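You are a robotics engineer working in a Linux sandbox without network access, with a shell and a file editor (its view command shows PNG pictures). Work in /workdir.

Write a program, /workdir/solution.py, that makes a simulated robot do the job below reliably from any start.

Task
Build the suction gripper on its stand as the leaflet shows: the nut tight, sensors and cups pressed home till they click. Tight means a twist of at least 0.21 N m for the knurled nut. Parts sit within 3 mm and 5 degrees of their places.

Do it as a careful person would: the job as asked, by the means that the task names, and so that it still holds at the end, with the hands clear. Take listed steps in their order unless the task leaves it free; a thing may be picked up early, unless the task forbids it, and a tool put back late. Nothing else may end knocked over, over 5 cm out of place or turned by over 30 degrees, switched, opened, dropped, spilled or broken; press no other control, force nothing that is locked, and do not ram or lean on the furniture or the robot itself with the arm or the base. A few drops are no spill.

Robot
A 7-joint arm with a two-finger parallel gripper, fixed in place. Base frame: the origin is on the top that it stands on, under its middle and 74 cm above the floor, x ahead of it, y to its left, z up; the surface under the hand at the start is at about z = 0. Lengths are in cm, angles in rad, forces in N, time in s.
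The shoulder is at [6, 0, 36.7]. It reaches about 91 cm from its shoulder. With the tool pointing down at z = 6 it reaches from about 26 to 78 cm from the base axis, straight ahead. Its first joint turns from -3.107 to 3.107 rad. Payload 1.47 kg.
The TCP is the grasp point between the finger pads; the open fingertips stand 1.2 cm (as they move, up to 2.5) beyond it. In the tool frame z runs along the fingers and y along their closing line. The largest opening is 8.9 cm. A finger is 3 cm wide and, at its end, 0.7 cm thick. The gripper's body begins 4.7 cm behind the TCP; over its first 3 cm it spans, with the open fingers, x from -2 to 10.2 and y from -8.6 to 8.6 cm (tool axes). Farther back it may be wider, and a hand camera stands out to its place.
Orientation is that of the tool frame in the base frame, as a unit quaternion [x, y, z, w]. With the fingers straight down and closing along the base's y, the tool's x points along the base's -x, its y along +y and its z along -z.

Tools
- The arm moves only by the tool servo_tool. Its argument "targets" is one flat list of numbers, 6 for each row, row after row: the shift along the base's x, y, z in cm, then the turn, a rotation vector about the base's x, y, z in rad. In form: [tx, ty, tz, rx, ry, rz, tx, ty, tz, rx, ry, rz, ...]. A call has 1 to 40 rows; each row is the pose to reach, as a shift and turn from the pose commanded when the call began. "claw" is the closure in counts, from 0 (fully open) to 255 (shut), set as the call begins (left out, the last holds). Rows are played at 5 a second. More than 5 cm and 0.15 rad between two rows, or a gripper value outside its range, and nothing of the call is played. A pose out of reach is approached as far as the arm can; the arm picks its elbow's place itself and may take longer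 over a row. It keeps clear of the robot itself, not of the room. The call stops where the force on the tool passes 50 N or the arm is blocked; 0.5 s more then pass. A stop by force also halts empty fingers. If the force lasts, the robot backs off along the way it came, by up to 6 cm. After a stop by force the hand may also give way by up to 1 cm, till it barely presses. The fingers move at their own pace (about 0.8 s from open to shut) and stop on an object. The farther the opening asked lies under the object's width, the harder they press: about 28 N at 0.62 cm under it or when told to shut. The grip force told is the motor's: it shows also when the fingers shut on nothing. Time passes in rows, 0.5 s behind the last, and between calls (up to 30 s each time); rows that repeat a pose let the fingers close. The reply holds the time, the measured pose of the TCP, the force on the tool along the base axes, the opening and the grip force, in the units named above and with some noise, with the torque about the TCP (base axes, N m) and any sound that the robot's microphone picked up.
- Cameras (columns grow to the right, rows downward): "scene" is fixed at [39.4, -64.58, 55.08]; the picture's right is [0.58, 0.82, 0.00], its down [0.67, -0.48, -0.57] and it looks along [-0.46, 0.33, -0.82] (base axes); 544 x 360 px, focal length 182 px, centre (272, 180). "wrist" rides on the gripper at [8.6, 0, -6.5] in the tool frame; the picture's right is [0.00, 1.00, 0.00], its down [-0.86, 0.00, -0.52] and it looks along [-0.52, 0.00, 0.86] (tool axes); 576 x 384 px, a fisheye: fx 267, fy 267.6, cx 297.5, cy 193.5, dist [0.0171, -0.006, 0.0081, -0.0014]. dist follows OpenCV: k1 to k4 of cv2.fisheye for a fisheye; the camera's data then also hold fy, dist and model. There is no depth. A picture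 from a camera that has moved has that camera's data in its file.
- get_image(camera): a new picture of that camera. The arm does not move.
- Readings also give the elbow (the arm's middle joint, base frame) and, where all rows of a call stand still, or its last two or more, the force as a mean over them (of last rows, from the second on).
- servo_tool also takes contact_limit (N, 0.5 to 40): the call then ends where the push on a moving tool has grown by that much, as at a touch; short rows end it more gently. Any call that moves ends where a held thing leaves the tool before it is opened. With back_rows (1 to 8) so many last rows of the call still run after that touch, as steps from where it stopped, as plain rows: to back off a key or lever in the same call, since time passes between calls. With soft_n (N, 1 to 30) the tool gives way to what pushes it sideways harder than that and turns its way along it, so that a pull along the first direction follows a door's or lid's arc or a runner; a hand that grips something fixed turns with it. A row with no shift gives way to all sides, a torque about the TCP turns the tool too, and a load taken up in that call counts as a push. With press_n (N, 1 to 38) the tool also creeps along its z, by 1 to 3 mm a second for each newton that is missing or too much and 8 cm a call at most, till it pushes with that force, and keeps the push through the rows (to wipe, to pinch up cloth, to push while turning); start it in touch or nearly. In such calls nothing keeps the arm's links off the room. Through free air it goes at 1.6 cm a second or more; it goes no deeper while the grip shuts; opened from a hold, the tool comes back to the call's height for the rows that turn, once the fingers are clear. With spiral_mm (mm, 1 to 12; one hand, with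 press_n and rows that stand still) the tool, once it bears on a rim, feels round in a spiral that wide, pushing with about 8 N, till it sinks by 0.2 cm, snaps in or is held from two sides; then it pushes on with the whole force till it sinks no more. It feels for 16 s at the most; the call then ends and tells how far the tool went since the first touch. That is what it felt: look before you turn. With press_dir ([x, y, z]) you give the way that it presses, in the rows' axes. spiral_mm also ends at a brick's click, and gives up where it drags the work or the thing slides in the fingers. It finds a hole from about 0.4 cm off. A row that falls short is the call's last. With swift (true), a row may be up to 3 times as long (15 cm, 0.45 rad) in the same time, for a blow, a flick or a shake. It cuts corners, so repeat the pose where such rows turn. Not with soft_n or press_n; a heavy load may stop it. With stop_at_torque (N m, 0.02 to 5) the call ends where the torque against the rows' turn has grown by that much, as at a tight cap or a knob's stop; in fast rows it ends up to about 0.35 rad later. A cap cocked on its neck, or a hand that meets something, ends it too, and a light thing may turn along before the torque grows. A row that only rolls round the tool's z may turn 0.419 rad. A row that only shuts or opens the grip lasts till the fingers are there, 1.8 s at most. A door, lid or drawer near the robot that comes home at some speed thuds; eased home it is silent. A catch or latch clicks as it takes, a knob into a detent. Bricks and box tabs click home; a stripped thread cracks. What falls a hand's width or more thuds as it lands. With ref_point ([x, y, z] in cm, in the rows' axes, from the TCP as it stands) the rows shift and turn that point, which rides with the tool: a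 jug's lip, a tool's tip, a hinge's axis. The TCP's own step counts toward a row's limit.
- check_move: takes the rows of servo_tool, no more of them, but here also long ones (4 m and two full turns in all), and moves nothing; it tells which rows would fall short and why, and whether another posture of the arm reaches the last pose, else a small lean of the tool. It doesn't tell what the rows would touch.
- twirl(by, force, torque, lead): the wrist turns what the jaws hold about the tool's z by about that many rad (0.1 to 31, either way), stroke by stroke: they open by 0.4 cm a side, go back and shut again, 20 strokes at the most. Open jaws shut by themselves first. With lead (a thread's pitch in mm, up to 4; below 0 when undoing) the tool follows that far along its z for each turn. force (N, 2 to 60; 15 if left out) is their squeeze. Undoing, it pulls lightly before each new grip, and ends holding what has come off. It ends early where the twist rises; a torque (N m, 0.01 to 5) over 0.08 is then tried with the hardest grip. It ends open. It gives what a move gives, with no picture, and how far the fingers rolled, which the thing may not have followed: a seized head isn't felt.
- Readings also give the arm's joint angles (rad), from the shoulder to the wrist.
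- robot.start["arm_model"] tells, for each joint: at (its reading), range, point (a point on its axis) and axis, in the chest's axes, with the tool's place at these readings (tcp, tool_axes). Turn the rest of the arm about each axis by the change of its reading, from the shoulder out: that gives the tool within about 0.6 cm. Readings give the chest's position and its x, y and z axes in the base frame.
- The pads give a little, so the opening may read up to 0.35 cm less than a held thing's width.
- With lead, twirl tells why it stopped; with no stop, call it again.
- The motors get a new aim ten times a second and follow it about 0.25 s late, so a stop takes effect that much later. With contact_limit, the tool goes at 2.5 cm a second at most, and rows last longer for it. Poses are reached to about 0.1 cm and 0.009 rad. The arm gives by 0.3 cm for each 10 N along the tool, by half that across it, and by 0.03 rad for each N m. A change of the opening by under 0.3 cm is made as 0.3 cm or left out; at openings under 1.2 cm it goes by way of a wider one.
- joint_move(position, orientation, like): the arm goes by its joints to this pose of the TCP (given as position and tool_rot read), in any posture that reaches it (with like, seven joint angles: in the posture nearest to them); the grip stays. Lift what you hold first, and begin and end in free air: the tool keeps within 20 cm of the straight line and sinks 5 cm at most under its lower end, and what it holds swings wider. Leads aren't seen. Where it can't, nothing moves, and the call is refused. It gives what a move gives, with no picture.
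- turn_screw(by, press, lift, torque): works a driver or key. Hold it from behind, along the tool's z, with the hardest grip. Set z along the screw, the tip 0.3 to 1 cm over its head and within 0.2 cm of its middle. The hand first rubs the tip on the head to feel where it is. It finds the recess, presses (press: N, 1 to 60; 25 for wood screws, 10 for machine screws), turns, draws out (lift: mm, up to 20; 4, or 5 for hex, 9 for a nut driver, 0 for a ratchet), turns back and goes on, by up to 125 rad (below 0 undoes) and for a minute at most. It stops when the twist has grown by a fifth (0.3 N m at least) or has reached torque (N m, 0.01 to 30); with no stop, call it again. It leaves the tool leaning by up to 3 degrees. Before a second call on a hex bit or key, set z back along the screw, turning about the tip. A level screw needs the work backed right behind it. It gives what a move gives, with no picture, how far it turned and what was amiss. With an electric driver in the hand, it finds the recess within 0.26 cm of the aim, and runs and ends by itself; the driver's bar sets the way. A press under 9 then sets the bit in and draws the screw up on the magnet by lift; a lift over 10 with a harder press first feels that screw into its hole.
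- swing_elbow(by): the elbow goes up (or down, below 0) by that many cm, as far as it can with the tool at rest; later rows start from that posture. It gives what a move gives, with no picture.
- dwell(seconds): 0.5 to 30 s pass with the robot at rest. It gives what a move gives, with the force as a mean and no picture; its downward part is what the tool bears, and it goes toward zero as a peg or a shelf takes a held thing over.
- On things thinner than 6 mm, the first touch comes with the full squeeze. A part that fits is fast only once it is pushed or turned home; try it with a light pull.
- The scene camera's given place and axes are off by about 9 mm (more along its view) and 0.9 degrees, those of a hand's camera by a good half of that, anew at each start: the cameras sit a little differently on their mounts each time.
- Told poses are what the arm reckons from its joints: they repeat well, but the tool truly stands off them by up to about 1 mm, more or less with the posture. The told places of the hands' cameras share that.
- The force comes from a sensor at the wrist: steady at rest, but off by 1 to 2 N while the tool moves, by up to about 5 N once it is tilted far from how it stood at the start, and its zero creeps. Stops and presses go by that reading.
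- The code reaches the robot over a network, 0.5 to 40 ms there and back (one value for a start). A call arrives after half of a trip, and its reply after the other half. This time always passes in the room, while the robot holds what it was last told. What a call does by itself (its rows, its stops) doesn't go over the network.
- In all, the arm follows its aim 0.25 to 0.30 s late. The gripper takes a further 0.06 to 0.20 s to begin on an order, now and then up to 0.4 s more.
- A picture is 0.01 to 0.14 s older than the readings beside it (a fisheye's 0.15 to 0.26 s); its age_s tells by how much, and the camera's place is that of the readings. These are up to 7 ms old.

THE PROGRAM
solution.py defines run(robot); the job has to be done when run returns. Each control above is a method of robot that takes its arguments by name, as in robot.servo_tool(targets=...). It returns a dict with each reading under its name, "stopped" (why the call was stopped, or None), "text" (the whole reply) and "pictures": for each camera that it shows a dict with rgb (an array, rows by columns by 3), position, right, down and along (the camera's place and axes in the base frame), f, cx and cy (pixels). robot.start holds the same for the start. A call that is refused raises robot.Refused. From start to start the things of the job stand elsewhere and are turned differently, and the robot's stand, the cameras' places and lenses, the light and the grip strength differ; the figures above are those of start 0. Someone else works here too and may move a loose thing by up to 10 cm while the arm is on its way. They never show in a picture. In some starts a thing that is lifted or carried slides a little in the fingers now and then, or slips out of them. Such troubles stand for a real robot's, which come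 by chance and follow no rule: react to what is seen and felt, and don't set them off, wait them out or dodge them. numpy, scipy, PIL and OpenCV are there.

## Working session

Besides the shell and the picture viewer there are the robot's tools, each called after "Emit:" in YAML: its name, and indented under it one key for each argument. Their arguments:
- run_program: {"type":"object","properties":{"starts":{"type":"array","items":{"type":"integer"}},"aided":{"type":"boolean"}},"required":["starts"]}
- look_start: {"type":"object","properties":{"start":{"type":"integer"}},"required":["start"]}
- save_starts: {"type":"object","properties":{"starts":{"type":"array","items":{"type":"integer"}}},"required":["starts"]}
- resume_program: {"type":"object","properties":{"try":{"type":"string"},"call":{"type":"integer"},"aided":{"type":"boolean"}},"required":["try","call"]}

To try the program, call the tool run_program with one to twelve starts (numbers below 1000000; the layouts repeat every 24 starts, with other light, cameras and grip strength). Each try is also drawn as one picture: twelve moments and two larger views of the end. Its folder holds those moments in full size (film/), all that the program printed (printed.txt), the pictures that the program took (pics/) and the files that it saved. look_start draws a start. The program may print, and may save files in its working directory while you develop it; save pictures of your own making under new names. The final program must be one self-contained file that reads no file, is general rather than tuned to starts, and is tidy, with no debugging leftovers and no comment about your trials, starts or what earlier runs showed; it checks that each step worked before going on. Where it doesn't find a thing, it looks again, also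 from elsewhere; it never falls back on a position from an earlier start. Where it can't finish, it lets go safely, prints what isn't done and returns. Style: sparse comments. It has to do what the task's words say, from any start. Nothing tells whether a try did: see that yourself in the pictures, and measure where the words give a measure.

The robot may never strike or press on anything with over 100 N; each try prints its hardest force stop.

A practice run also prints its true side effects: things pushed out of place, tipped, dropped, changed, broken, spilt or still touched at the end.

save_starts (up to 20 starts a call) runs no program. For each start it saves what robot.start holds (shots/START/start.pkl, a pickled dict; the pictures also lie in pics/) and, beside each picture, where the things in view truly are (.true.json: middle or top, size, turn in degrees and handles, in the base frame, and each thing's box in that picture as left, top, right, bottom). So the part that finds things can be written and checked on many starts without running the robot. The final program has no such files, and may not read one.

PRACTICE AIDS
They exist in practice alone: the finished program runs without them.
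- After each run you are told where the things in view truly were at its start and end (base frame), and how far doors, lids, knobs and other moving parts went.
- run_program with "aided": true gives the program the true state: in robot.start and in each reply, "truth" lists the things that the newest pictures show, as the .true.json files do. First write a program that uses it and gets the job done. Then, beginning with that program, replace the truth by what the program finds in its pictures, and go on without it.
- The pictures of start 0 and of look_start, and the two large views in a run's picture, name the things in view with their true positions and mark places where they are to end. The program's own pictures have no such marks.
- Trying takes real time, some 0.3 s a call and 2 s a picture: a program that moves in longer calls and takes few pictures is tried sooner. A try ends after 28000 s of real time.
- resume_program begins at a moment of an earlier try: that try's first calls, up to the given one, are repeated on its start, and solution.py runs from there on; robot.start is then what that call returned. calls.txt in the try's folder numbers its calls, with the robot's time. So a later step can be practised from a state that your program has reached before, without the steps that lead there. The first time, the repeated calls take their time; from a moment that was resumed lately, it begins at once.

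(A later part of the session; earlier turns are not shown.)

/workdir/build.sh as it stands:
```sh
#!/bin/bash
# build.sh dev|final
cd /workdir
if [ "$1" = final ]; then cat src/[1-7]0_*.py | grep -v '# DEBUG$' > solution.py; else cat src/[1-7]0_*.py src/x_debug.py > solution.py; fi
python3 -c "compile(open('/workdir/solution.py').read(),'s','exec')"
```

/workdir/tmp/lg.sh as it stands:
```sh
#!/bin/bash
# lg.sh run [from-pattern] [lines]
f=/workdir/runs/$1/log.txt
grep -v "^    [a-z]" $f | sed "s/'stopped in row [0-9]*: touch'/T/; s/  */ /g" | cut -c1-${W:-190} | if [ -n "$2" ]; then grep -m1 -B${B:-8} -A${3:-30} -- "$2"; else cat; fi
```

```bash
cd /workdir; W=220 tmp/lg.sh 032_start38 | head -60
```

```text
 |7 786.0 [31.56, 1.88, 23.39] F [-0.1, -0.7, -0.5] w 8.87 ['out of reach, approached as far as the arm can: row 1']
 elbow [ 1.3 -10.4 -1.9] [ 0.4 -4.3 -0.3] 0.05 1.1
 take guide [34.87 3.68 8.68] yaw -70.9 tilt 1 by [34.91 3.68 11.22] yaw -70.9 tilt 179 open 4.4 cost 1.77 legs 2 False
 seen@13 [34.89 3.72 8.61] yaw -71.0 tilt 1 score 0.79 157 err [0.1 0.1 0. ] T1 Y-71.0
 |14 797.5 [34.97, 3.73, 12.33] F [-0.5, -0.6, 0.4] w 4.43 [T]
 |15 798.5 [34.98, 3.69, 12.34] F [-0.3, -0.8, 0.5] w 4.4 [T]
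## the way to the guide is blocked; trying again
world@27 stand [31.55 2.01 0.03] yaw -90.0 tilt 0 mount [-0.55 -0.51 1.55] extent [-58. 60. -41. 37.] leaflet 0.00 lacking []
 |29 818.7 [31.44, 2.46, 23.4] F [0.0, -0.8, -0.5] w 8.83 ['out of reach, approached as far as the arm can: row 1']
 elbow [-0.3 5.1 -0.4] [-0.3 5.1 -0.4] 0.08 0.8
 |33 825.5 [31.6, 1.79, 23.42] F [-0.3, -0.9, -0.5] w 8.83 ['out of reach, approached as far as the arm can: row 1']
 elbow [ 0.5 -5.4 -0.5] [ 0.5 -5.4 -0.5] 0.06 0.8
 take guide [34.86 3.65 8.65] yaw -71.0 tilt 1 by [34.89 3.64 11.19] yaw 109.0 tilt 179 open 4.4 cost 1.91 legs 2 False
 seen@39 [34.88 3.55 8.59] yaw -70.9 tilt 1 score 0.80 157 err [ 0.1 -0.1 0. ] T1 Y-71.0
 |40 833.2 [34.95, 3.69, 12.34] F [-0.4, 0.2, 0.9] w 4.37 [T]
 |41 834.2 [34.95, 3.68, 12.35] F [-0.1, -0.4, -0.1] w 4.37 [T]
## the way to the guide is blocked; trying again
world@54 stand [31.55 2.01 0.03] yaw -90.0 tilt 0 mount [-0.55 -0.51 1.55] extent [-58. 60. -41. 37.] leaflet 0.00 lacking []
 |59 865.0 [31.62, 1.75, 23.38] F [-0.2, -0.9, -0.2] w 8.87 ['out of reach, approached as far as the arm can: row 1']
 elbow [ 0.6 -6.8 -0.8] [ 0.3 -3.9 -0.3] 0.02 0.9
 take guide [34.84 3.65 8.66] yaw -70.9 tilt 1 by [40.64 -0.18 11.2 ] yaw 19.1 tilt 179 open 3.9 cost 1.13 legs 2 [ 0.68 -45.6 2.63] yaw -122.4 tilt 180
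 seen@65 [34.82 3.67 8.6 ] yaw -70.9 tilt 1 score 0.91 187 err [0. 0.1 0. ] T1 Y-71.0
 width 2.39 point [ 0.06 -0.02 1.99]
 hold@73 w 2.39 firm [-0.25 -0.1 -0. ] [ 0. -0.1 0.1] 0.90 129 slid [-0.25 -0.1 -0. ] [ 0. -0.1 0.1] 0.90 129 err [0.3 0.1 0. ] T1 Y148.0 
 |75 892.6 [0.46, -45.67, 2.61] F [-0.2, -0.9, -1.7] w 2.39 [T]
 |76 893.7 [0.42, -45.68, 2.59] F [0.0, -1.2, -2.1] w 2.39 [T]
 put down short -0.03
 put@79 [ 7.51 -45.01 0. ] yaw 147.6 tilt 0 score 0.94 200 err [0.3 0.1 0. ] T0 Y148.0
 |86 911.5 [31.59, 1.78, 23.41] F [0.0, -0.9, 0.1] w 3.75 ['out of reach, approached as far as the arm can: row 1']
 elbow [ 0.7 -7.4 -1. ] [ 0.3 -4.5 -0.4] 0.05 1.0
 take guide [ 7.51 -45.01 0. ] yaw 147.6 tilt 0 by [ 7.51 -45.01 2.55] yaw -32.4 tilt 180 open 5.1 cost 0.15 legs 2 False
 |91 919.5 [7.43, -45.02, 9.88] F [-0.1, -0.9, 0.0] w 5.05 ['out of reach, approached as far as the arm can: row 1']
 elbow [ 8.7 0.6 -1.3] [ 7.1 0.4 -0.9] 0.17 0.9
 seen@93 [ 7.41 -44.99 -0.01] yaw 147.6 tilt 0 score 0.87 191 err [0.2 0.1 0. ] T0 Y148.0
 width 3.6 point [ 0.06 -0.03 1.92]
 hold@100 w 3.6 firm [-0.1 0.11 0.02] [ 0.1 0.1 -0.4] 0.80 123 slid [-0.1 0.11 0.02] [ 0.1 0.1 -0.4] 0.80 123 err [0.1 0. 0. ] T0 Y-90.0 
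 base moved [-0.07 -0.3 -0. ] -0.40 score 0.77 41
 |103 940.1 [31.44, 1.97, 13.91] F [-0.2, -0.8, -1.7] w 3.6 [T]
 |104 943.4 [31.43, 1.93, 11.2] F [0.1, -0.9, -1.7] w 3.6 [T]
 |105 944.5 [31.45, 1.94, 11.12] F [-0.1, -1.0, -1.4] w 3.6 [T]
 sink short -0.00 off [-0.01 0.03]
 confirm guide [-0.05 0.01 -0.02] score 0.86 139
 mounted@108 [31.53 1.86 8.56] yaw -90.9 tilt 0 score 0.86 139 err [ 0. -0.1 -0. ] T0 Y-91.0
 take nut [ 34.82 -34.19 0.02] yaw 0.0 tilt 0 by [ 34.82 -34.19 2.8 ] yaw -79.9 tilt 180 open 4.2 cost 0.08 legs 2 False
 seen@113 [ 34.87 -34.27 0.02] yaw 0.0 tilt 0 score 0.77 64 err [ 0.2 0.1 -0. ] T0
 width 2.64 point [-0.01 -0.02 1.75]
 learn@117 [-0.04 -0.17 0. ] 0.89 40 err [ 0.1 0.2 -0. ] T1
 hold@122 w 2.64 firm [0.05 0.03 0. ] [ 0. -0.1 -0. ] 0.93 40 slid [0.05 0.03 0. ] [ 0. -0.1 -0. ] 0.93 40 err [ 0.1 0.2 -0. ] T0 
 base moved [0.02 0.2 0.05] 0.02 score 0.75 131
 |125 974.3 [31.43, 2.04, 13.41] F [-0.7, -0.2, 0.0] w 2.64 [T]
 |126 975.4 [31.42, 2.07, 13.4] F [-0.3, -1.0, -0.9] w 2.64 [T]
 sink short 1.24 off [-0. 0.08]
 |127 992.7 [31.45, 2.12, 12.73] F [-3.8, -6.3, 14.5] w 2.64 ['the tool went since the first touch: [0.01, 0.02, -0.15]']
 |128 993.7 [31.44, 2.12, 12.53] F [3.7, -2.7, -7.6] w 2.64 [T]
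 |129 994.9 [31.43, 2.17, 12.53] F [0.9, -3.9, -0.4] w 2.64 [T]
 sink short 0.37 off [0.01 0.18]
 |132 1058.7 [31.48, 2.04, 12.21] F [-0.1, -0.9, -0.5] w 4.03 ['fingers rolled: 17.628', 'strokes: 7']
 |133 1118.9 [31.46, 2.01, 11.93] F [-0.3, -0.9, -0.5] w 4.03 ['fingers rolled: 15.708', 'strokes: 6']
 |135 1156.0 [31.5, 2.14, 12.27] F [-0.5, -0.7, -0.5] w 4.09 ['fingers rolled: 5.777', 'strokes: 4', 'stopped: the twist at the wrist rose to the torque asked for']
 |136 1187.0 [31.46, 2.09, 12.2] F [-0.2, -0.8, -0.7] w 4.12 ['fingers rolled: 1.03', 'strokes: 4', 'stopped: the twist at the wrist rose to the torque asked for']
```

```bash
cd /workdir; ./build.sh dev; (echo "KINDS=['carrier','guide','guide','stem','nut','sensor','cup']; NDROP=3"; cat tmp/drop.py) >> solution.py; python3 -c "import ast;ast.parse(open('solution.py').read())"
```

```text
(no output)
```

Emit:
run_program:
  starts: [100,101,102,103,104,105,106,107]
  aided: true

```text
start 100: the program ran to its end; ended at 2921 s after 1567 calls; force stops 0; side effects: none; picture: runs/033_start100/film.png
truly, at the start (base frame, cm): carrier frame middle [28.8, 26.2, 1.2], turned -59.0 degrees; guide frame middle [7.9, 26.6, 0.5], turned 18.0 degrees; cup stem middle [76.7, 32.4, 3.2], turned -65.0 degrees; cup stem middle [69.6, -1.3, 3.2], turned -118.0 degrees; cup stem middle [70.3, 3.5, 3.2], turned 102.0 degrees; cup stem middle [45.9, 30.3, 3.2], turned 168.0 degrees; suction cup middle [50.5, 15.9, 1.1], turned 79.0 degrees; suction cup middle [46.2, 8.6, 1.1], turned 53.0 degrees; suction cup middle [65.4, 9.0, 1.1], turned 83.0 degrees; board sensor middle [60.9, 33.1, 2.0], turned -4.0 degrees; board sensor middle [70.5, 34.1, 2.0], turned -153.0 degrees; knurled nut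 middle [66.3, 16.0, 2.4], turned 11.0 degrees
truly, at the end (base frame, cm): carrier frame middle [48.0, 21.5, 7.4], turned 179.0 degrees; guide frame middle [48.0, 21.5, 9.1], turned 179.0 degrees; cup stem middle [53.5, 17.2, 9.4], turned -90.0 degrees; cup stem middle [42.5, 17.4, 9.4], turned 129.0 degrees; suction cup middle [42.5, 17.4, 12.9], turned -14.0 degrees; suction cup middle [53.6, 25.7, 12.9], turned 76.0 degrees; suction cup middle [53.5, 17.2, 12.9], turned 62.0 degrees; suction cup middle [42.6, 25.7, 12.9], turned 15.0 degrees; board sensor middle [42.5, 21.6, 10.4], turned -34.0 degrees; board sensor middle [53.5, 21.4, 10.4], turned 180.0 degrees; knurled nut middle [48.0, 21.5, 10.1], turned 90.0 degrees; leaflet middle [50.6, 47.5, 13.3], turned 0.0 degrees; parts holder middle [68.8, 19.8, 0.8], turned -1.0 degrees
m had to be raked out; trying again | the stem slipped out (test); trying again | the way to the guide is blocked; trying again | the nut slipped out (test); trying again | the nut had to be raked out; trying again | the nut is not where it was; trying again | no nut was found; trying again | no nut was found; trying again | no nut was found; trying again | no nut was found; trying again | no nut was found; trying again | no nut was found; trying again | the cup slipped out (test); trying again | no cup was found; trying again | the cup had to be raked out; trying again | The gripper is built. [1567 calls, 340 pictures, 4736 s, cpu 560]

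start 101: the program ran to its end; ended at 1117 s after 652 calls; force stops 0; side effects: none; picture: runs/033_start101/film.png
truly, at the start (base frame, cm): carrier frame middle [33.6, 10.1, 1.2], turned 127.0 degrees; guide frame middle [20.4, 29.6, 0.5], turned 92.0 degrees; cup stem middle [52.3, 8.1, 3.2], turned -95.0 degrees; cup stem middle [72.1, 44.6, 3.2], turned 73.0 degrees; cup stem middle [72.6, 14.3, 3.2], turned -70.0 degrees; cup stem middle [49.3, 16.2, 3.2], turned -74.0 degrees; suction cup middle [68.0, 34.9, 1.1], turned -96.0 degrees; suction cup middle [42.5, 36.1, 1.1], turned 167.0 degrees; suction cup middle [50.0, 30.4, 1.1], turned 90.0 degrees; suction cup middle [57.9, 11.6, 1.1], turned 96.0 degrees; board sensor middle [62.3, 12.4, 2.0], turned 126.0 degrees; board sensor middle [58.9, -1.5, 2.0], turned 45.0 degrees; knurled nut middle [77.2, 14.4, 0.8], turned 123.0 degrees; leaflet middle [39.1, 50.7, 13.3], turned -1.0 degrees
truly, at the end (base frame, cm): carrier frame middle [43.0, 26.5, 7.4], turned 180.0 degrees; guide frame middle [42.9, 26.5, 9.1], turned 0.0 degrees; cup stem middle [37.5, 30.7, 9.4], turned -105.0 degrees; cup stem middle [48.5, 22.3, 9.4], turned -82.0 degrees; cup stem middle [37.5, 22.3, 9.4], turned -95.0 degrees; suction cup middle [48.5, 30.7, 12.9], turned 174.0 degrees; suction cup middle [37.5, 30.7, 12.9], turned -35.0 degrees; suction cup middle [37.5, 22.3, 12.9], turned 71.0 degrees; suction cup middle [48.5, 22.3, 12.9], turned -145.0 degrees; board sensor middle [37.4, 26.5, 10.4], turned 125.0 degrees; board sensor middle [48.4, 26.5, 10.4], turned 47.0 degrees; knurled nut middle [43.0, 26.5, 10.1], turned 77.0 degrees; leaflet middle [39.1, 50.7, 13.3], turned -1.0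 degrees; parts holder middle [66.0, 25.5, 0.8], turned 0.0 degrees
the stem slipped out (test); trying again | the guide slipped out (test); trying again | the arm did not get there; trying again | the grip on the cup failed; trying again | the cup slipped out (test); trying again | The gripper is built. [652 calls, 120 pictures, 1986 s, cpu 59]

start 102: the program ran to its end; ended at 1948 s after 1149 calls; force stops 0; side effects: none; picture: runs/033_start102/film.png
truly, at the start (base frame, cm): carrier frame middle [20.2, 16.6, 1.2], turned -2.0 degrees; guide frame middle [1.5, 27.5, 0.5], turned 9.0 degrees; cup stem middle [45.8, 34.1, 3.2], turned -59.0 degrees; cup stem middle [45.4, 9.2, 3.2], turned 71.0 degrees; cup stem middle [68.9, 8.2, 3.2], turned 125.0 degrees; cup stem middle [78.4, 29.1, 3.2], turned -125.0 degrees; suction cup middle [63.2, 10.6, 1.1], turned -12.0 degrees; suction cup middle [54.0, 15.0, 1.1], turned -60.0 degrees; suction cup middle [43.4, 22.3, 2.1], turned -7.0 degrees; suction cup middle [41.5, 17.1, 1.1], turned 88.0 degrees; board sensor middle [58.0, 44.3, 2.0], turned -131.0 degrees; board sensor middle [45.0, 28.7, 2.0], turned 116.0 degrees; knurled nut middle [65.7, 22.9, 2.4], turned -170.0 degrees; leaflet middle [30.6, 48.0, 13.3], turned -2.0 degrees; parts holder middle [61.0, 25.5, 0.8], turned 0.0 degrees
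truly, at the end (base frame, cm): carrier frame middle [38.0, 26.5, 7.4], turned 179.0 degrees; guide frame middle [38.1, 26.4, 9.1], turned -1.0 degrees; cup stem middle [32.4, 22.4, 9.4], turned -102.0 degrees; cup stem middle [32.6, 30.8, 9.4], turned 144.0 degrees; cup stem middle [43.4, 22.2, 9.4], turned 123.0 degrees; cup stem middle [43.6, 30.6, 9.4], turned -147.0 degrees; suction cup middle [32.6, 30.8, 12.9], turned -23.0 degrees; suction cup middle [43.6, 30.6, 12.9], turned 9.0 degrees; suction cup middle [32.4, 22.4, 12.9], turned 7.0 degrees; suction cup middle [43.4, 22.2, 12.9], turned 62.0 degrees; board sensor middle [32.6, 26.5, 10.4], turned -156.0 degrees; board sensor middle [43.6, 26.3, 10.4], turned 80.0 degrees; knurled nut middle [38.0, 26.5, 10.1], turned 139.0 degrees; leaflet middle [30.5, 48.0, 13.3], turned -2.0 degrees; parts holder middle [61.0, 25.5, 0.8], turned 0.0 degrees
the carrier slipped out (test); trying again | the guide slipped out (test); trying again | no stem was found; trying again | no stem was found; trying again | no stem was found; trying again | no stem was found; trying again | no stem was found; trying again | the stem is not where it was; trying again | the stem is not where it was; trying again | the cup slipped out (test); trying again | the arm did not get there; trying again | the arm did not get there; trying again | The gripper is built. [1148 calls, 245 pictures, 3056 s, cpu 180]

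start 103: the program ran to its end; ended at 1512 s after 877 calls; force stops 0; side effects: none; picture: runs/033_start103/film.png
truly, at the start (base frame, cm): carrier frame middle [31.2, 9.8, 1.2], turned 57.0 degrees; guide frame middle [22.6, -6.0, 0.5], turned 44.0 degrees; cup stem middle [55.0, 19.8, 3.2], turned 66.0 degrees; cup stem middle [41.4, 36.1, 3.2], turned -37.0 degrees; cup stem middle [59.0, 59.9, 3.2], turned -33.0 degrees; cup stem middle [70.9, 24.0, 3.2], turned 116.0 degrees; suction cup middle [45.7, 16.2, 1.1], turned -155.0 degrees; suction cup middle [39.7, 17.2, 1.1], turned -159.0 degrees; suction cup middle [35.6, 33.1, 1.1], turned -145.0 degrees; suction cup middle [72.3, 45.6, 1.1], turned 95.0 degrees; board sensor middle [29.8, 21.9, 2.0], turned -46.0 degrees; board sensor middle [55.6, 26.8, 2.0], turned 93.0 degrees; knurled nut middle [63.5, 32.8, 0.8], turned 99.0 degrees; leaflet middle [20.9, 43.4, 13.3], turned 40.0 degrees
truly, at the end (base frame, cm): carrier frame middle [40.0, 27.9, 7.4], turned 45.0 degrees; guide frame middle [40.0, 27.9, 9.1], turned 45.0 degrees; cup stem middle [39.1, 21.1, 9.4], turned -48.0 degrees; cup stem middle [33.1, 27.1, 9.4], turned -35.0 degrees; cup stem middle [46.9, 28.8, 9.4], turned 146.0 degrees; suction cup middle [33.1, 27.1, 12.9], turned 35.0 degrees; suction cup middle [39.1, 21.1, 12.9], turned -172.0 degrees; suction cup middle [40.9, 34.8, 12.9], turned 145.0 degrees; suction cup middle [46.9, 28.8, 12.9], turned 108.0 degrees; board sensor middle [43.8, 31.8, 10.4], turned -38.0 degrees; board sensor middle [36.1, 24.0, 10.4], turned 98.0 degrees; knurled nut middle [39.9, 27.9, 10.1], turned -165.0 degrees; leaflet middle [20.9, 43.4, 13.3], turned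 40.0 degrees; parts holder middle [56.9, 43.5, 0.8], turned 45.0 degrees
the guide slipped out; trying again | the guide slipped out (test); trying again | the guide is not where it was; trying again | the nut slipped out (test); trying again | the sensor does not click; trying again | the cup slipped out (test); trying again | the cup slipped out; trying again | The gripper is built. [877 calls, 168 pictures, 2516 s, cpu 114]

start 104: the program ran to its end; ended at 1577 s after 862 calls; force stops 0; side effects: none; picture: runs/033_start104/film.png
truly, at the start (base frame, cm): carrier frame middle [30.4, 21.4, 1.2], turned 24.0 degrees; guide frame middle [10.3, 33.8, 0.5], turned -101.0 degrees; cup stem middle [43.1, 3.7, 3.2], turned -172.0 degrees; cup stem middle [51.1, 0.5, 3.2], turned -85.0 degrees; cup stem middle [86.6, 8.3, 3.2], turned -113.0 degrees; cup stem middle [55.0, 27.0, 3.2], turned -133.0 degrees; suction cup middle [81.7, 11.6, 2.7], turned -64.0 degrees; suction cup middle [58.0, 12.0, 1.1], turned 90.0 degrees; suction cup middle [49.1, 25.1, 1.1], turned -103.0 degrees; suction cup middle [71.0, 27.6, 1.1], turned -58.0 degrees; board sensor middle [77.0, 29.0, 2.0], turned 65.0 degrees; board sensor middle [48.0, 6.6, 2.0], turned 42.0 degrees; knurled nut middle [44.5, 26.8, 0.8], turned 75.0 degrees; leaflet middle [50.4, 42.5, 13.3], turned -1.0 degrees
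truly, at the end (base frame, cm): carrier frame middle [48.0, 16.5, 7.4], turned 0.0 degrees; guide frame middle [48.0, 16.4, 9.1], turned -1.0 degrees; cup stem middle [42.5, 12.3, 9.5], turned -169.0 degrees; cup stem middle [59.8, 12.3, 1.5], turned -95.0 degrees; cup stem middle [60.0, 20.7, 1.2], turned 78.0 degrees; cup stem middle [42.5, 20.7, 9.5], turned -168.0 degrees; suction cup middle [81.7, 11.6, 2.7], turned -64.0 degrees; suction cup middle [55.9, -7.5, 1.1], turned 68.0 degrees; suction cup middle [60.1, 0.4, 1.1], turned -118.0 degrees; suction cup middle [71.0, 27.6, 1.1], turned -58.0 degrees; board sensor middle [77.0, 29.0, 2.0], turned 65.0 degrees; board sensor middle [48.0, 6.5, 2.0], turned 61.0 degrees; knurled nut middle [38.2, 5.3, 1.3], turned 162.0 degrees; leaflet middle [50.4, 42.5, 13.3], turned -1.0 degrees; parts holder middle [72.1, 15.5, 0.8], turned -4.0 degrees
the stem slipped out; trying again | the guide slipped out; trying again | the nut slipped out (test); trying again | the nut is not where it was; trying again | the nut is not where it was; trying again | the nut is not where it was; trying again | the nut is not where it was; trying again | a nut has moved; trying again | the nut is not where it was; trying again | the nut is not where it was; trying again | no nut was found; trying again | no nut was found; trying again | no nut was found; trying again | Giving up: no nut was found. | Not mounted: nut, sensor, sensor, cup, cup, cup, cup. [862 calls, 203 pictures, 2632 s, cpu 304]

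start 105: the program ran to its end; ended at 1138 s after 719 calls; force stops 0; side effects: none; picture: runs/033_start105/film.png
truly, at the start (base frame, cm): carrier frame middle [13.3, 30.3, 1.2], turned 3.0 degrees; guide frame middle [-7.3, 28.5, 0.5], turned 31.0 degrees; cup stem middle [33.5, 34.9, 3.2], turned -99.0 degrees; cup stem middle [26.7, 37.6, 3.2], turned 49.0 degrees; cup stem middle [37.2, 20.4, 3.2], turned 57.0 degrees; cup stem middle [41.7, 32.0, 3.2], turned 140.0 degrees; suction cup middle [50.6, 11.7, 1.1], turned 148.0 degrees; suction cup middle [43.0, 25.8, 1.1], turned -141.0 degrees; suction cup middle [41.4, 12.4, 1.1], turned -76.0 degrees; suction cup middle [70.8, 33.4, 1.1], turned -78.0 degrees; board sensor middle [62.4, 13.4, 2.0], turned 152.0 degrees; board sensor middle [58.7, 41.7, 2.0], turned -99.0 degrees; knurled nut middle [63.5, 29.8, 2.4], turned -13.0 degrees; leaflet middle [34.2, 52.5, 13.3], turned 1.0 degrees
truly, at the end (base frame, cm): carrier frame middle [32.1, 21.1, 5.0], turned -14.0 degrees; guide frame middle [-7.3, 28.5, 0.5], turned 31.0 degrees; cup stem middle [33.5, 34.9, 3.2], turned -99.0 degrees; cup stem middle [26.7, 37.6, 3.2], turned 49.0 degrees; cup stem middle [51.0, 2.4, 3.2], turned 27.0 degrees; cup stem middle [59.0, 5.3, 3.2], turned 104.0 degrees; suction cup middle [50.6, 11.7, 1.1], turned 148.0 degrees; suction cup middle [50.9, -6.6, 1.1], turned -178.0 degrees; suction cup middle [41.4, 12.4, 1.1], turned -76.0 degrees; suction cup middle [70.8, 33.4, 1.1], turned -78.0 degrees; board sensor middle [60.0, -4.6, 2.0], turned 134.0 degrees; board sensor middle [58.7, 41.7, 2.0], turned -99.0 degrees; knurled nut middle [57.0, 12.4, 0.8], turned 173.0 degrees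; parts holder middle [56.0, 25.5, 0.8], turned 0.0 degrees
the carrier slipped out (test); trying again | the arm did not get there; trying again | the carrier is not where it was; trying again | Giving up: no part could be brought into reach. | Not mounted: carrier, stem, stem, stem, stem, guide, nut, sensor, sensor, cup, cup, cup, cup. [718 calls, 159 pictures, 1921 s, cpu 203]

start 106: the program ran to its end; ended at 1334 s after 724 calls; force stops 0; side effects: none; picture: runs/033_start106/film.png
truly, at the start (base frame, cm): carrier frame middle [33.9, -5.5, 1.2], turned 77.0 degrees; guide frame middle [21.7, 18.0, 0.5], turned -71.0 degrees; cup stem middle [46.3, -21.0, 3.2], turned 100.0 degrees; cup stem middle [69.0, -10.9, 3.2], turned 105.0 degrees; cup stem middle [52.9, 2.0, 3.2], turned -143.0 degrees; cup stem middle [77.5, -36.5, 3.2], turned 5.0 degrees; suction cup middle [57.5, -10.1, 2.1], turned 175.0 degrees; suction cup middle [66.3, -6.9, 1.1], turned -137.0 degrees; suction cup middle [51.5, -29.2, 1.1], turned -154.0 degrees; suction cup middle [65.4, -24.7, 2.7], turned 131.0 degrees; board sensor middle [82.1, -19.3, 2.0], turned -13.0 degrees; board sensor middle [51.5, -39.0, 2.0], turned -40.0 degrees; knurled nut middle [74.9, -31.3, 0.8], turned 148.0 degrees; leaflet middle [71.9, 6.8, 13.3], turned -46.0 degrees
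truly, at the end (base frame, cm): carrier frame middle [52.7, -8.1, 7.4], turned -46.0 degrees; guide frame middle [52.6, -8.1, 9.1], turned 134.0 degrees; cup stem middle [45.8, -7.1, 9.4], turned 80.0 degrees; cup stem middle [51.8, -1.3, 9.4], turned 68.0 degrees; cup stem middle [53.5, -15.0, 9.4], turned 170.0 degrees; cup stem middle [59.5, -9.2, 9.4], turned -45.0 degrees; suction cup middle [53.5, -15.0, 12.9], turned 150.0 degrees; suction cup middle [59.5, -9.2, 12.9], turned -60.0 degrees; suction cup middle [45.8, -7.1, 12.9], turned -167.0 degrees; suction cup middle [51.8, -1.3, 12.9], turned 106.0 degrees; board sensor middle [56.4, -12.0, 10.4], turned -35.0 degrees; board sensor middle [48.8, -4.1, 10.4], turned -140.0 degrees; knurled nut middle [52.7, -8.1, 10.1], turned 105.0 degrees; leaflet middle [71.9, 6.8, 13.3], turned -46.0 degrees; parts holder middle [65.9, -23.7, 0.8], turned -47.0 degrees
the stem slipped out (test); trying again | the guide slipped out; trying again | the sensor slipped out (test); trying again | the sensor slipped out; trying again | the cup slipped out (test); trying again | no cup was found; trying again | the cup had to be raked out; trying again | the cup slipped out; trying again | The gripper is built. [724 calls, 142 pictures, 2249 s, cpu 175]

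start 107: the program ran to its end; ended at 2066 s after 871 calls; force stops 0; side effects: none; picture: runs/033_start107/film.png
truly, at the start (base frame, cm): carrier frame middle [32.4, 17.2, 1.2], turned -155.0 degrees; guide frame middle [22.0, 31.0, 0.5], turned -52.0 degrees; cup stem middle [26.0, 6.2, 3.2], turned 145.0 degrees; cup stem middle [50.6, 9.0, 3.2], turned 62.0 degrees; cup stem middle [59.5, 1.2, 3.2], turned 102.0 degrees; cup stem middle [48.4, -29.4, 3.2], turned -2.0 degrees; suction cup middle [59.1, -3.4, 1.1], turned 147.0 degrees; suction cup middle [39.6, -13.2, 1.1], turned -51.0 degrees; suction cup middle [65.6, -17.7, 2.7], turned -107.0 degrees; suction cup middle [73.0, -15.8, 1.1], turned 108.0 degrees; board sensor middle [46.7, 13.5, 2.0], turned -73.0 degrees; board sensor middle [73.2, -4.3, 2.0], turned -21.0 degrees; knurled nut middle [50.2, -20.8, 1.0], turned -143.0 degrees; leaflet middle [61.0, 18.8, 13.3], turned -47.0 degrees; parts holder middle [59.4, -17.4, 0.8], turned -45.0 degrees
truly, at the end (base frame, cm): carrier frame middle [42.1, 2.5, 7.4], turned 135.0 degrees; guide frame middle [42.1, 2.5, 9.1], turned 134.0 degrees; cup stem middle [35.2, 3.5, 9.5], turned 82.0 degrees; cup stem middle [41.2, 9.4, 9.5], turned 22.0 degrees; cup stem middle [42.9, -4.4, 9.5], turned 74.0 degrees; cup stem middle [48.9, 1.5, 9.5], turned -12.0 degrees; suction cup middle [39.6, -29.1, 1.1], turned 119.0 degrees; suction cup middle [39.7, -13.2, 1.1], turned -51.0 degrees; suction cup middle [65.6, -17.7, 2.7], turned -107.0 degrees; suction cup middle [73.0, -15.8, 1.1], turned 108.0 degrees; board sensor middle [46.7, 13.5, 2.0], turned -73.0 degrees; board sensor middle [73.2, -4.3, 2.0], turned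 -21.0 degrees; knurled nut middle [42.1, 2.5, 10.2], turned 0.0 degrees; leaflet middle [61.0, 18.8, 13.3], turned -47.0 degrees; parts holder middle [59.4, -17.4, 0.8], turned -45.0 degrees
the guide slipped out (test); trying again | the nut slipped out (test); trying again | the nut is not where it was; trying again | the nut is not where it was; trying again | the nut slipped out; trying again | the nut does not get tight; trying again | no nut was found; trying again | the nut is not where it was; trying again | a nut has moved; trying again | no nut was found; trying again | no nut was found; trying again | a nut has moved; trying again | Giving up: no nut was found. | Not mounted: nut, sensor, sensor, cup, cup, cup, cup. [871 calls, 200 pictures, 3409 s, cpu 385]
```

```bash
cd /workdir; W=200 B=2 tmp/lg.sh 033_start105 "drop" 400 | grep -v "elbow\|out of reach, app\|\[T\]\|hold@\|learn@\|put down\|width" | head -50; grep -A14 "world@" runs/033_start105/log.txt | grep carrier | grep -v take | head -5
```

```text
 seen@94 [13.3 30.21 -0.02] yaw 3.1 tilt 0 score 0.82 165 err [ 0. -0.1 -0. ] T0 Y3.0
 | drop [30.1 23. 17.1] [-3. -3.4 0. ]
## the carrier slipped out (test); trying again
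world@117 stand [33.1 26.4 0.03] yaw 0.1 tilt 0 mount [0.12 0.08 1.82] extent [-58. 60. -41. 37.] leaflet 0.89 lacking []
 take carrier [-27.73 25.3 0.03] yaw 91.0 tilt 0 by [-27.73 25.3 2.58] yaw 91.0 tilt 180 open 5.1 cost 0.14 legs 2 False
 change posture [ 1.39 0.46 0.91 2.4 -0.74 0.58 1.26] [2.5 0.31 0. 2.43 0. 0.4 0.91] [-23.55 29.29 10.92] yaw 94.3 tilt 179 [-27.73 25.3 9.85] yaw 91.0 tilt 180
 posture [-1.92 0.19 1.92 -0.18 -0.54 0.74 0.24] [2.5 0.31 0. 2.43 0. 0.4 0.91]
## the arm did not get there; trying again
 posture [-1.3 0.73 1.37 -0.04 -1.15 0.21 0.85] [ 0.52 0.25 0. 2.27 0.36 0.87 -2.52]
 posture [-1.18 0.27 1.25 -0. -0.4 -0.01 0.33] [ 0.99 0.14 0. 2.14 0.25 1.14 -2.57]
 posture [-2.81 1.05 2.8 0.01 -0.22 -0.06 0.18] [ 1.45 -0.51 0. 2.83 0.46 0.89 -1.93]
 posture [-2.67 1.23 2.65 0. -0.29 -0.03 0.26] [ 0.57 -0.58 0. 2.84 0.26 1.16 -2.53]
 posture [-2.62 0.44 2.59 -0.04 -0.21 0.1 0.16] [ 0.62 -0.21 0. 2.98 -1.09 0.07 1.26]
 posture [-2.58 0.79 2.49 0.02 -0.57 -0.05 0.41] [ 0.13 -0.36 0. 2.8 0.47 0.46 -1.03]
world@162 stand [33.1 26.4 0.03] yaw 0.1 tilt 0 mount [0.12 0.08 1.82] extent [-55. 60. -41. 37.] leaflet 0.90 lacking []
 take carrier [-27.73 25.3 0.03] yaw 91.0 tilt 0 by [-27.73 25.3 2.58] yaw -89.0 tilt 180 open 5.1 cost 0.55 legs 2 False
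 posture [-1.18 0.43 1.12 -0.09 -1.08 0.36 0.75] [ 2.5 0.31 0. 2.43 0. 0.4 -2.23]
 doubt@169 0.06 166
 posture [-1.34 0.48 1.33 -0.06 -0.89 0.26 0.63] [ 2.52 0.14 0. 2.44 -0. 0.56 1.05]
 posture [-1.3 0.42 1.29 -0.06 -0.83 0.23 0.59] [ 2.47 0.15 0. 2.42 -0. 0.56 -1.6 ]
## the carrier is not where it was; trying again
 posture [-1.45 0.55 1.5 -0.05 -0.78 0.22 0.57] [ 2.48 0.06 0. 2.39 -0. 0.7 1.24]
 posture [-1.42 0.58 1.49 -0.06 -0.84 0.26 0.61] [ 2.5 0.08 0. 2.36 -0. 0.7 -0.04]
 posture [-1.46 0.66 1.53 -0.07 -0.89 0.31 0.64] [ 2.52 0.05 0. 2.39 -0. 0.7 -1.32]
world@230 stand [33.1 26.4 0.03] yaw 0.1 tilt 0 mount [0.12 0.08 1.82] extent [-58. 60. -41. 37.] leaflet 0.89 lacking []
 take sensor [62.49 13.34 0.05] yaw 0.0 tilt 0 by [62.49 13.34 4.65] yaw 13.3 tilt 180 open 2.9 cost 0.00 legs 2 [60.13 -4.57 4.6 ] yaw -4.8 tilt 180
 seen@235 [62.45 13.36 0.05] yaw 0.0 tilt 0 score 0.79 83 err [ 0. -0. 0.] T0
 put@250 [60.06 -4.66 -0.01] yaw -18.3 tilt 0 score 0.75 84 err [ 0.1 -0.1 -0. ] T0
 take nut [63.59 29.68 1.63] yaw 0.0 tilt 0 by [63.59 29.68 4.41] yaw 27.3 tilt 180 open 4.2 cost 0.23 legs 2 [57.11 12.43 2.78] yaw 13.7 tilt 180
 seen@254 [63.57 29.68 1.62] yaw 0.0 tilt 0 score 0.89 64 err [ 0.1 -0.1 -0. ] T0
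 put@268 [57.18 12.31 -0. ] yaw -13.9 tilt 0 score 0.75 64 err [ 0.1 -0.1 -0. ] T0
 take nut [57.18 12.31 -0. ] yaw -13.9 tilt 0 by [57.18 12.31 2.78] yaw 43.5 tilt 180 open 4.2 cost 0.08 legs 2 [57.11 12.43 2.78] yaw 13.7 tilt 180
 seen@272 [57.17 12.31 -0.01] yaw -13.9 tilt 0 score 0.81 64 err [ 0.1 -0.1 -0. ] T0
 put@286 [57.21 12.28 0. ] yaw -44.0 tilt 0 score 0.76 64 err [ 0.1 -0.1 -0. ] T0
 take nut [57.21 12.28 0. ] yaw -44.0 tilt 0 by [57.21 12.28 2.78] yaw 43.5 tilt 180 open 4.2 cost 0.08 legs 2 [57.11 12.43 2.78] yaw 13.7 tilt 180
 seen@290 [57.23 12.26 -0. ] yaw -44.0 tilt 0 score 0.77 64 err [ 0.1 -0.1 -0. ] T0
 put@304 [57.12 12.35 -0. ] yaw -73.1 tilt 0 score 0.77 64 err [ 0.1 -0.1 -0. ] T0
 take nut [57.12 12.35 -0. ] yaw -73.1 tilt 0 by [57.12 12.35 2.78] yaw 43.6 tilt 180 open 4.2 cost 0.08 legs 2 [57.11 12.43 2.78] yaw 13.7 tilt 180
 seen@308 [57.12 12.36 -0. ] yaw -73.1 tilt 0 score 0.78 64 err [ 0.1 -0. -0. ] T0
 put@322 [57.21 12.25 -0. ] yaw -103.3 tilt 0 score 0.75 64 err [ 0.1 -0. -0. ] T0
 take nut [57.21 12.25 -0. ] yaw -103.3 tilt 0 by [57.21 12.25 2.78] yaw -16.5 tilt 180 open 4.2 cost 0.08 legs 2 [57.11 12.43 2.78] yaw 13.7 tilt 180
 seen@326 [57.2 12.26 -0. ] yaw -103.3 tilt 0 score 0.73 64 err [ 0.1 -0. -0. ] T0
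 put@340 [57.03 12.41 -0. ] yaw -73.1 tilt 0 score 0.78 64 err [ 0. -0.1 -0. ] T0
 take nut [57.03 12.41 -0. ] yaw -73.1 tilt 0 by [57.03 12.41 2.78] yaw -16.3 tilt 180 open 4.2 cost 0.08 legs 2 [57.11 12.43 2.78] yaw 13.7 tilt 180
 seen@344 [57.04 12.39 -0. ] yaw -73.1 tilt 0 score 0.71 64 err [ 0. -0.1 -0. ] T0
 put@358 [57.01 12.28 -0. ] yaw -42.9 tilt 0 score 0.76 64 err [ 0.1 -0.1 -0. ] T0
 take nut [57.01 12.28 -0. ] yaw -42.9 tilt 0 by [57.01 12.28 2.78] yaw -16.5 tilt 180 open 4.2 cost 0.08 legs 2 [57.11 12.43 2.78] yaw 13.7 tilt 180
 seen@362 [57.01 12.3 -0. ] yaw -42.9 tilt 0 score 0.76 64 err [ 0.1 -0.1 -0. ] T0
 put@376 [57.13 12.4 -0. ] yaw -13.0 tilt 0 score 0.76 64 err [ 0.1 -0.1 -0. ] T0
 take nut [57.13 12.4 -0. ] yaw -13.0 tilt 0 by [57.13 12.4 2.78] yaw 43.6 tilt 180 open 4.2 cost 0.08 legs 2 [57.11 12.43 2.78] yaw 13.7 tilt 180
    carrier [13.36 30.17 -0.02] yaw 3.1 tilt 0 0.81 652 err [ 0.1 -0.1 -0. ] T0 Y3.0
    carrier [-27.73  25.3    0.03] yaw 91.0 tilt 0 0.45 121 err [-41.  -5.   0.] T0 Y3.0
    carrier [-27.73  25.3    0.03] yaw 91.0 tilt 0 0.45 121 err [-59.8   4.2  -3.8] T50 Y-14.0
    carrier [59.43 23.25  1.04] yaw 0.0 tilt 180 0.48 94 err [27.3  2.2 -5.2] T50 Y-14.0
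```

```bash
cd /workdir; W=200 B=1 tmp/lg.sh 033_start107 "nut slipped out (test" 400 | grep -v "elbow\|out of reach, app\|\[T\]\|put down" | head -70
```

```text
 | drop [43.2 1.4 18.3] [1.4 0. 0. ]
## the nut slipped out (test); trying again
world@329 stand [42.18 2.39 -0.01] yaw -45.1 tilt 0 mount [ 0.56 -0.33 -0.38] extent [-58. 60. -41. 37.] leaflet 0.87 lacking []
 take nut [ 68.08 -15.45 2.92] yaw -133.1 tilt 90 by [ 67.05 -17.35 4.97] yaw 24.9 tilt 121 open 4.2 cost 6.86 legs 2 [ 49.83 -30.38 2.92] yaw -34.7 tilt 164
 doubt@333 0.44 41
## the nut is not where it was; trying again
world@353 stand [42.18 2.39 -0.01] yaw -45.1 tilt 0 mount [ 0.56 -0.33 -0.38] extent [-58. 60. -41. 37.] leaflet 0.87 lacking []
 take nut [43.01 2.99 9.31] yaw 0.0 tilt 0 by [43.01 2.99 12.09] yaw 4.6 tilt 180 open 4.2 cost 0.31 legs 2 False
 doubt@357 0.15 64
## the nut is not where it was; trying again
 posture [ 1.51 -0.42 -2.01 -0.04 -3.11 1.3 2.47] [ 1.07 0.42 0. 2.89 1.16 -0.75 0.24]
 posture [ 3.05 -0.39 -2.59 0.24 3.29 1.47 -2.71] [-0.91 0.47 0. 2.69 -1.96 -0.69 -0.03]
 posture [ 2.53 0.01 -1.91 0.22 3.46 1.77 -2.66] [-1.37 0.44 0. 2.81 -1.96 -0.66 -0.15]
 posture [ 1.22 0.15 -1.22 -0.03 0.26 0.13 -0.19] [-0.44 0.07 0. 2.55 0.61 0.64 -2.18]
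world@428 stand [42.18 2.39 -0.01] yaw -45.1 tilt 0 mount [ 0.56 -0.33 -0.38] extent [-58. 60. -41. 37.] leaflet 0.85 lacking []
 take nut [43.72 1.36 10.67] yaw 39.5 tilt 89 by [45.04 0.46 12.67] yaw -34.2 tilt 169 open 4.2 cost 3.84 legs 2 [ 47.14 -28.51 2.66] yaw -34.7 tilt 119
 posture [ 0.92 0.07 -0.92 -0. 0.18 0.02 -0.14] [-0.04 0.11 0. 2.36 0.14 0.84 0.46]
 doubt@433 0.49 61
 seen@441 [43.71 1.35 10.69] yaw 40.0 tilt 89 score 0.56 180 err [ 0.1 -0.1 -0. ] T90
 width 2.81 point [0.08 0.03 2.07]
 learn@447 [-0.1 -0.07 0.02] 0.55 38 err [ 0.1 -0. 0. ] T90
 |448 757.8 [45.11, 0.46, 17.71] F [-0.8, 0.4, 0.6] w 0.0 ['stopped in row 4: the held thing left the tool; the commanded pose is now the measured one']
## the nut slipped out; trying again
 posture [ 0.94 -0.04 -0.94 0. -0.11 0. 0.09] [ 0.05 -0.05 0. 2.51 -0. 0.68 -0.99]
world@459 stand [42.18 2.39 -0.01] yaw -45.1 tilt 0 mount [ 0.56 -0.33 -0.38] extent [-58. 60. -41. 37.] leaflet 0.85 lacking []
 take nut [45.9 0.07 9.28] yaw 0.0 tilt 0 by [45.78 -0.36 12.06] yaw 75.1 tilt 180 open 4.2 cost 0.74 legs 2 False
 posture [ 0.97 0.04 -0.96 -0. 0.12 0. -0.09] [-0.01 0.04 0. 2.5 -0. 0.6 -1.32]
 seen@463 [45.93 0.11 9.27] yaw 0.0 tilt 0 score 0.62 64 err [ 0.1 0. -0.3] T174
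 width 2.75 point [ 0.45 -0.02 1.76]
 learn@467 [0.1 0.11 0. ] 0.54 40 err [ 0.2 0.1 -0.3] T174
 posture [ 1.03 -0.02 -1.03 -0. -0.06 0.01 0.05] [ 0.08 -0.02 0. 2.64 0.01 0.52 0.86]
 hold@471 w 2.75 firm [ 0.01 -0.01 0.02] [ 0. -0. -0.] 0.32 40 slid [-0.01 -0.01 0.48] [0. 0. 0.] 0.34 40 err [ 0.1 -0.4 -0.4] T174 
 base moved [0. 0. 0.01] -0.30 score 0.76 115
 sink short 1.21 off [ 0.05 -0.02]
 |476 816.2 [41.93, 2.61, 12.43] F [-0.2, 1.2, 0.2] w 2.68 ['the tool went since the first touch: [0.1, -0.34, -0.87]', 'stopped in row 3: it sank and bears again, or is held from two sides; the comma
 sink short 0.32 off [ 0.2 -0.31]
 |481 884.0 [42.18, 2.49, 12.57] F [-0.6, 0.9, -0.6] w 4.09 ['fingers rolled: 18.326', 'strokes: 7']
 |482 951.1 [41.92, 2.28, 12.69] F [-0.4, 0.4, -0.3] w 4.09 ['fingers rolled: 15.708', 'strokes: 6']
 |483 1012.9 [41.97, 2.3, 12.72] F [-0.7, 1.0, -0.6] w 4.03 ['fingers rolled: 12.566', 'strokes: 5']
 |484 1029.3 [41.93, 2.37, 12.98] F [0.7, 1.8, -0.2] w 1.6 ['fingers rolled: 0.0', 'strokes: 0', 'stopped: the grip shut on nothing']
 |485 1088.5 [42.09, 2.37, 13.14] F [0.0, 1.0, -0.6] w 2.52 ['fingers rolled: 15.708', 'strokes: 6']
 |486 1156.6 [42.13, 2.36, 13.15] F [-0.7, 1.3, -0.4] w 2.52 ['fingers rolled: 15.708', 'strokes: 6']
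 |487 1219.4 [42.11, 2.38, 13.14] F [-0.3, 1.6, -0.7] w 2.52 ['fingers rolled: 12.566', 'strokes: 5']
 |488 1279.7 [41.86, 2.47, 13.25] F [-1.0, 1.6, -0.5] w 2.52 ['fingers rolled: 10.472', 'strokes: 6']
 |489 1282.0 [41.85, 2.42, 13.39] F [-0.6, 1.5, 0.2] w 0.0 ['fingers rolled: 0.0', 'strokes: 0', 'stopped: the jaws are shut, and hold nothing']
## the nut does not get tight; trying again
 change posture [ 1.59 1.78 -1.79 2.51 1.54 1.87 3.06] [ 0.03 -0.13 0. 2.6 -0. 0.67 1.36] [41.76 2.46 17.34] yaw 132.9 tilt 179 [42.46 1.18 19.8 ] yaw -75.9 tilt 180
 posture [-2.09 0.23 2. 0.06 -0.51 -0.11 0.38] [ 0.22 -0.06 0. 2.79 1.03 0.19 -1.5 ]
 posture [-2.27 0.53 2.15 0.04 -0.56 -0.12 0.4 ] [-0.06 -0.19 0. 2.86 0.73 0.54 -2.08]
 detour [-2.33 0.34 2.15 2.91 0.16 0.42 -1.68] [35.33 2.3 14.88] yaw 78.6 tilt 160 [34.26 4.57 14.93] yaw -82.2 tilt 160
 posture [-2.52 0.74 2.56 -0.01 -0.25 0.03 0.21] [ 0.08 -0.34 0. 2.47 -0. 1.01 -0. ]
 posture [-2.73 0.7 2.75 -0. -0.15 0.01 0.12] [ 0.16 -0.34 0. 2.47 -0. 1.01 -0. ]
 posture [-2.5 0.36 2.48 -0.02 -0.16 0.07 0.12] [ 0.33 -0.16 0. 2.82 -0.59 0.64 2.28]
 posture [-2.46 0.24 2.45 -0.02 -0.11 0.07 0.08] [ 0. -0.11 0. 2.81 -0.92 0.35 1.77]
world@565 stand [42.18 2.39 -0.01] yaw -45.1 tilt 0 mount [ 0.56 -0.33 -0.38] extent [-58. 60. -41. 37.] leaflet 0.88 lacking ['nut']
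## no nut was found; trying again
 posture [-2.36 0.09 2.35 0. -0.08 0. 0.06] [ 0.06 -0.03 0. 2.64 -0. 0.54 -0.91]
 posture [-2.94 1.11 2.88 0.01 -0.27 -0.03 0.18] [ 0.4 -0.55 0. 2.95 0.39 0.47 -0.85]
 posture [-2.65 0.66 2.64 -0.01 -0.22 0.02 0.17] [ 1.14 -0.31 0. 2.65 -0. 0.81 0.56]
 posture [-2.81 1.14 2.81 -0.01 -0.16 0.05 0.15] [ 0.93 -0.56 0. 2.82 -0.24 1.16 2.59]
 posture [-2.39 0.16 2.37 -0. -0.12 0.01 0.09] [ 0.04 -0.07 0. 2.68 -0. 0.53 2.11]
 posture [-2.37 0.35 2.38 -0.02 -0.15 0.07 0.11] [-0.17 -0.15 0. 2.53 -0.48 0.84 1.95]
 posture [-2.58 -0.44 2.57 0.01 0.23 -0.04 -0.16] [-0.45 0.2 0. 2.18 -0.45 0.54 1.08]
 posture [-2.74 -0.96 2.69 0.01 0.35 -0.04 -0.23] [-0.12 0.46 0. 1.8 -0.38 0.64 0.98]
 posture [-2.03 0.08 2. 0. -0.17 -0. 0.12] [-0.03 -0.02 0. 2.59 0.16 0.23 -0.25]
 posture [-2.09 -0.06 2.1 -0.01 0.07 0.03 -0.05] [ 0.07 0.02 0. 2.72 1. 0.13 -1.3 ]
 posture [-2.42 -0.58 2.4 -0.03 0.26 0.12 -0.18] [-0.03 0.25 0. 2.3 0.46 0.79 -2.32]
 posture [-2.42 0.11 2.42 -0. -0.06 0.02 0.05] [ 0.6 -0.05 0. 2.69 -0.55 0.68 2.32]
 posture [-2.8 0.19 2.8 -0.01 -0.04 0.02 0.04] [ 0.32 -0.09 0. 2.73 -0.51 0.7 2.39]
 posture [-2.34 0.37 2.31 -0.04 -0.26 0.14 0.18] [-0.28 -0.16 0. 2.93 -1.11 0.05 1.24]
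```

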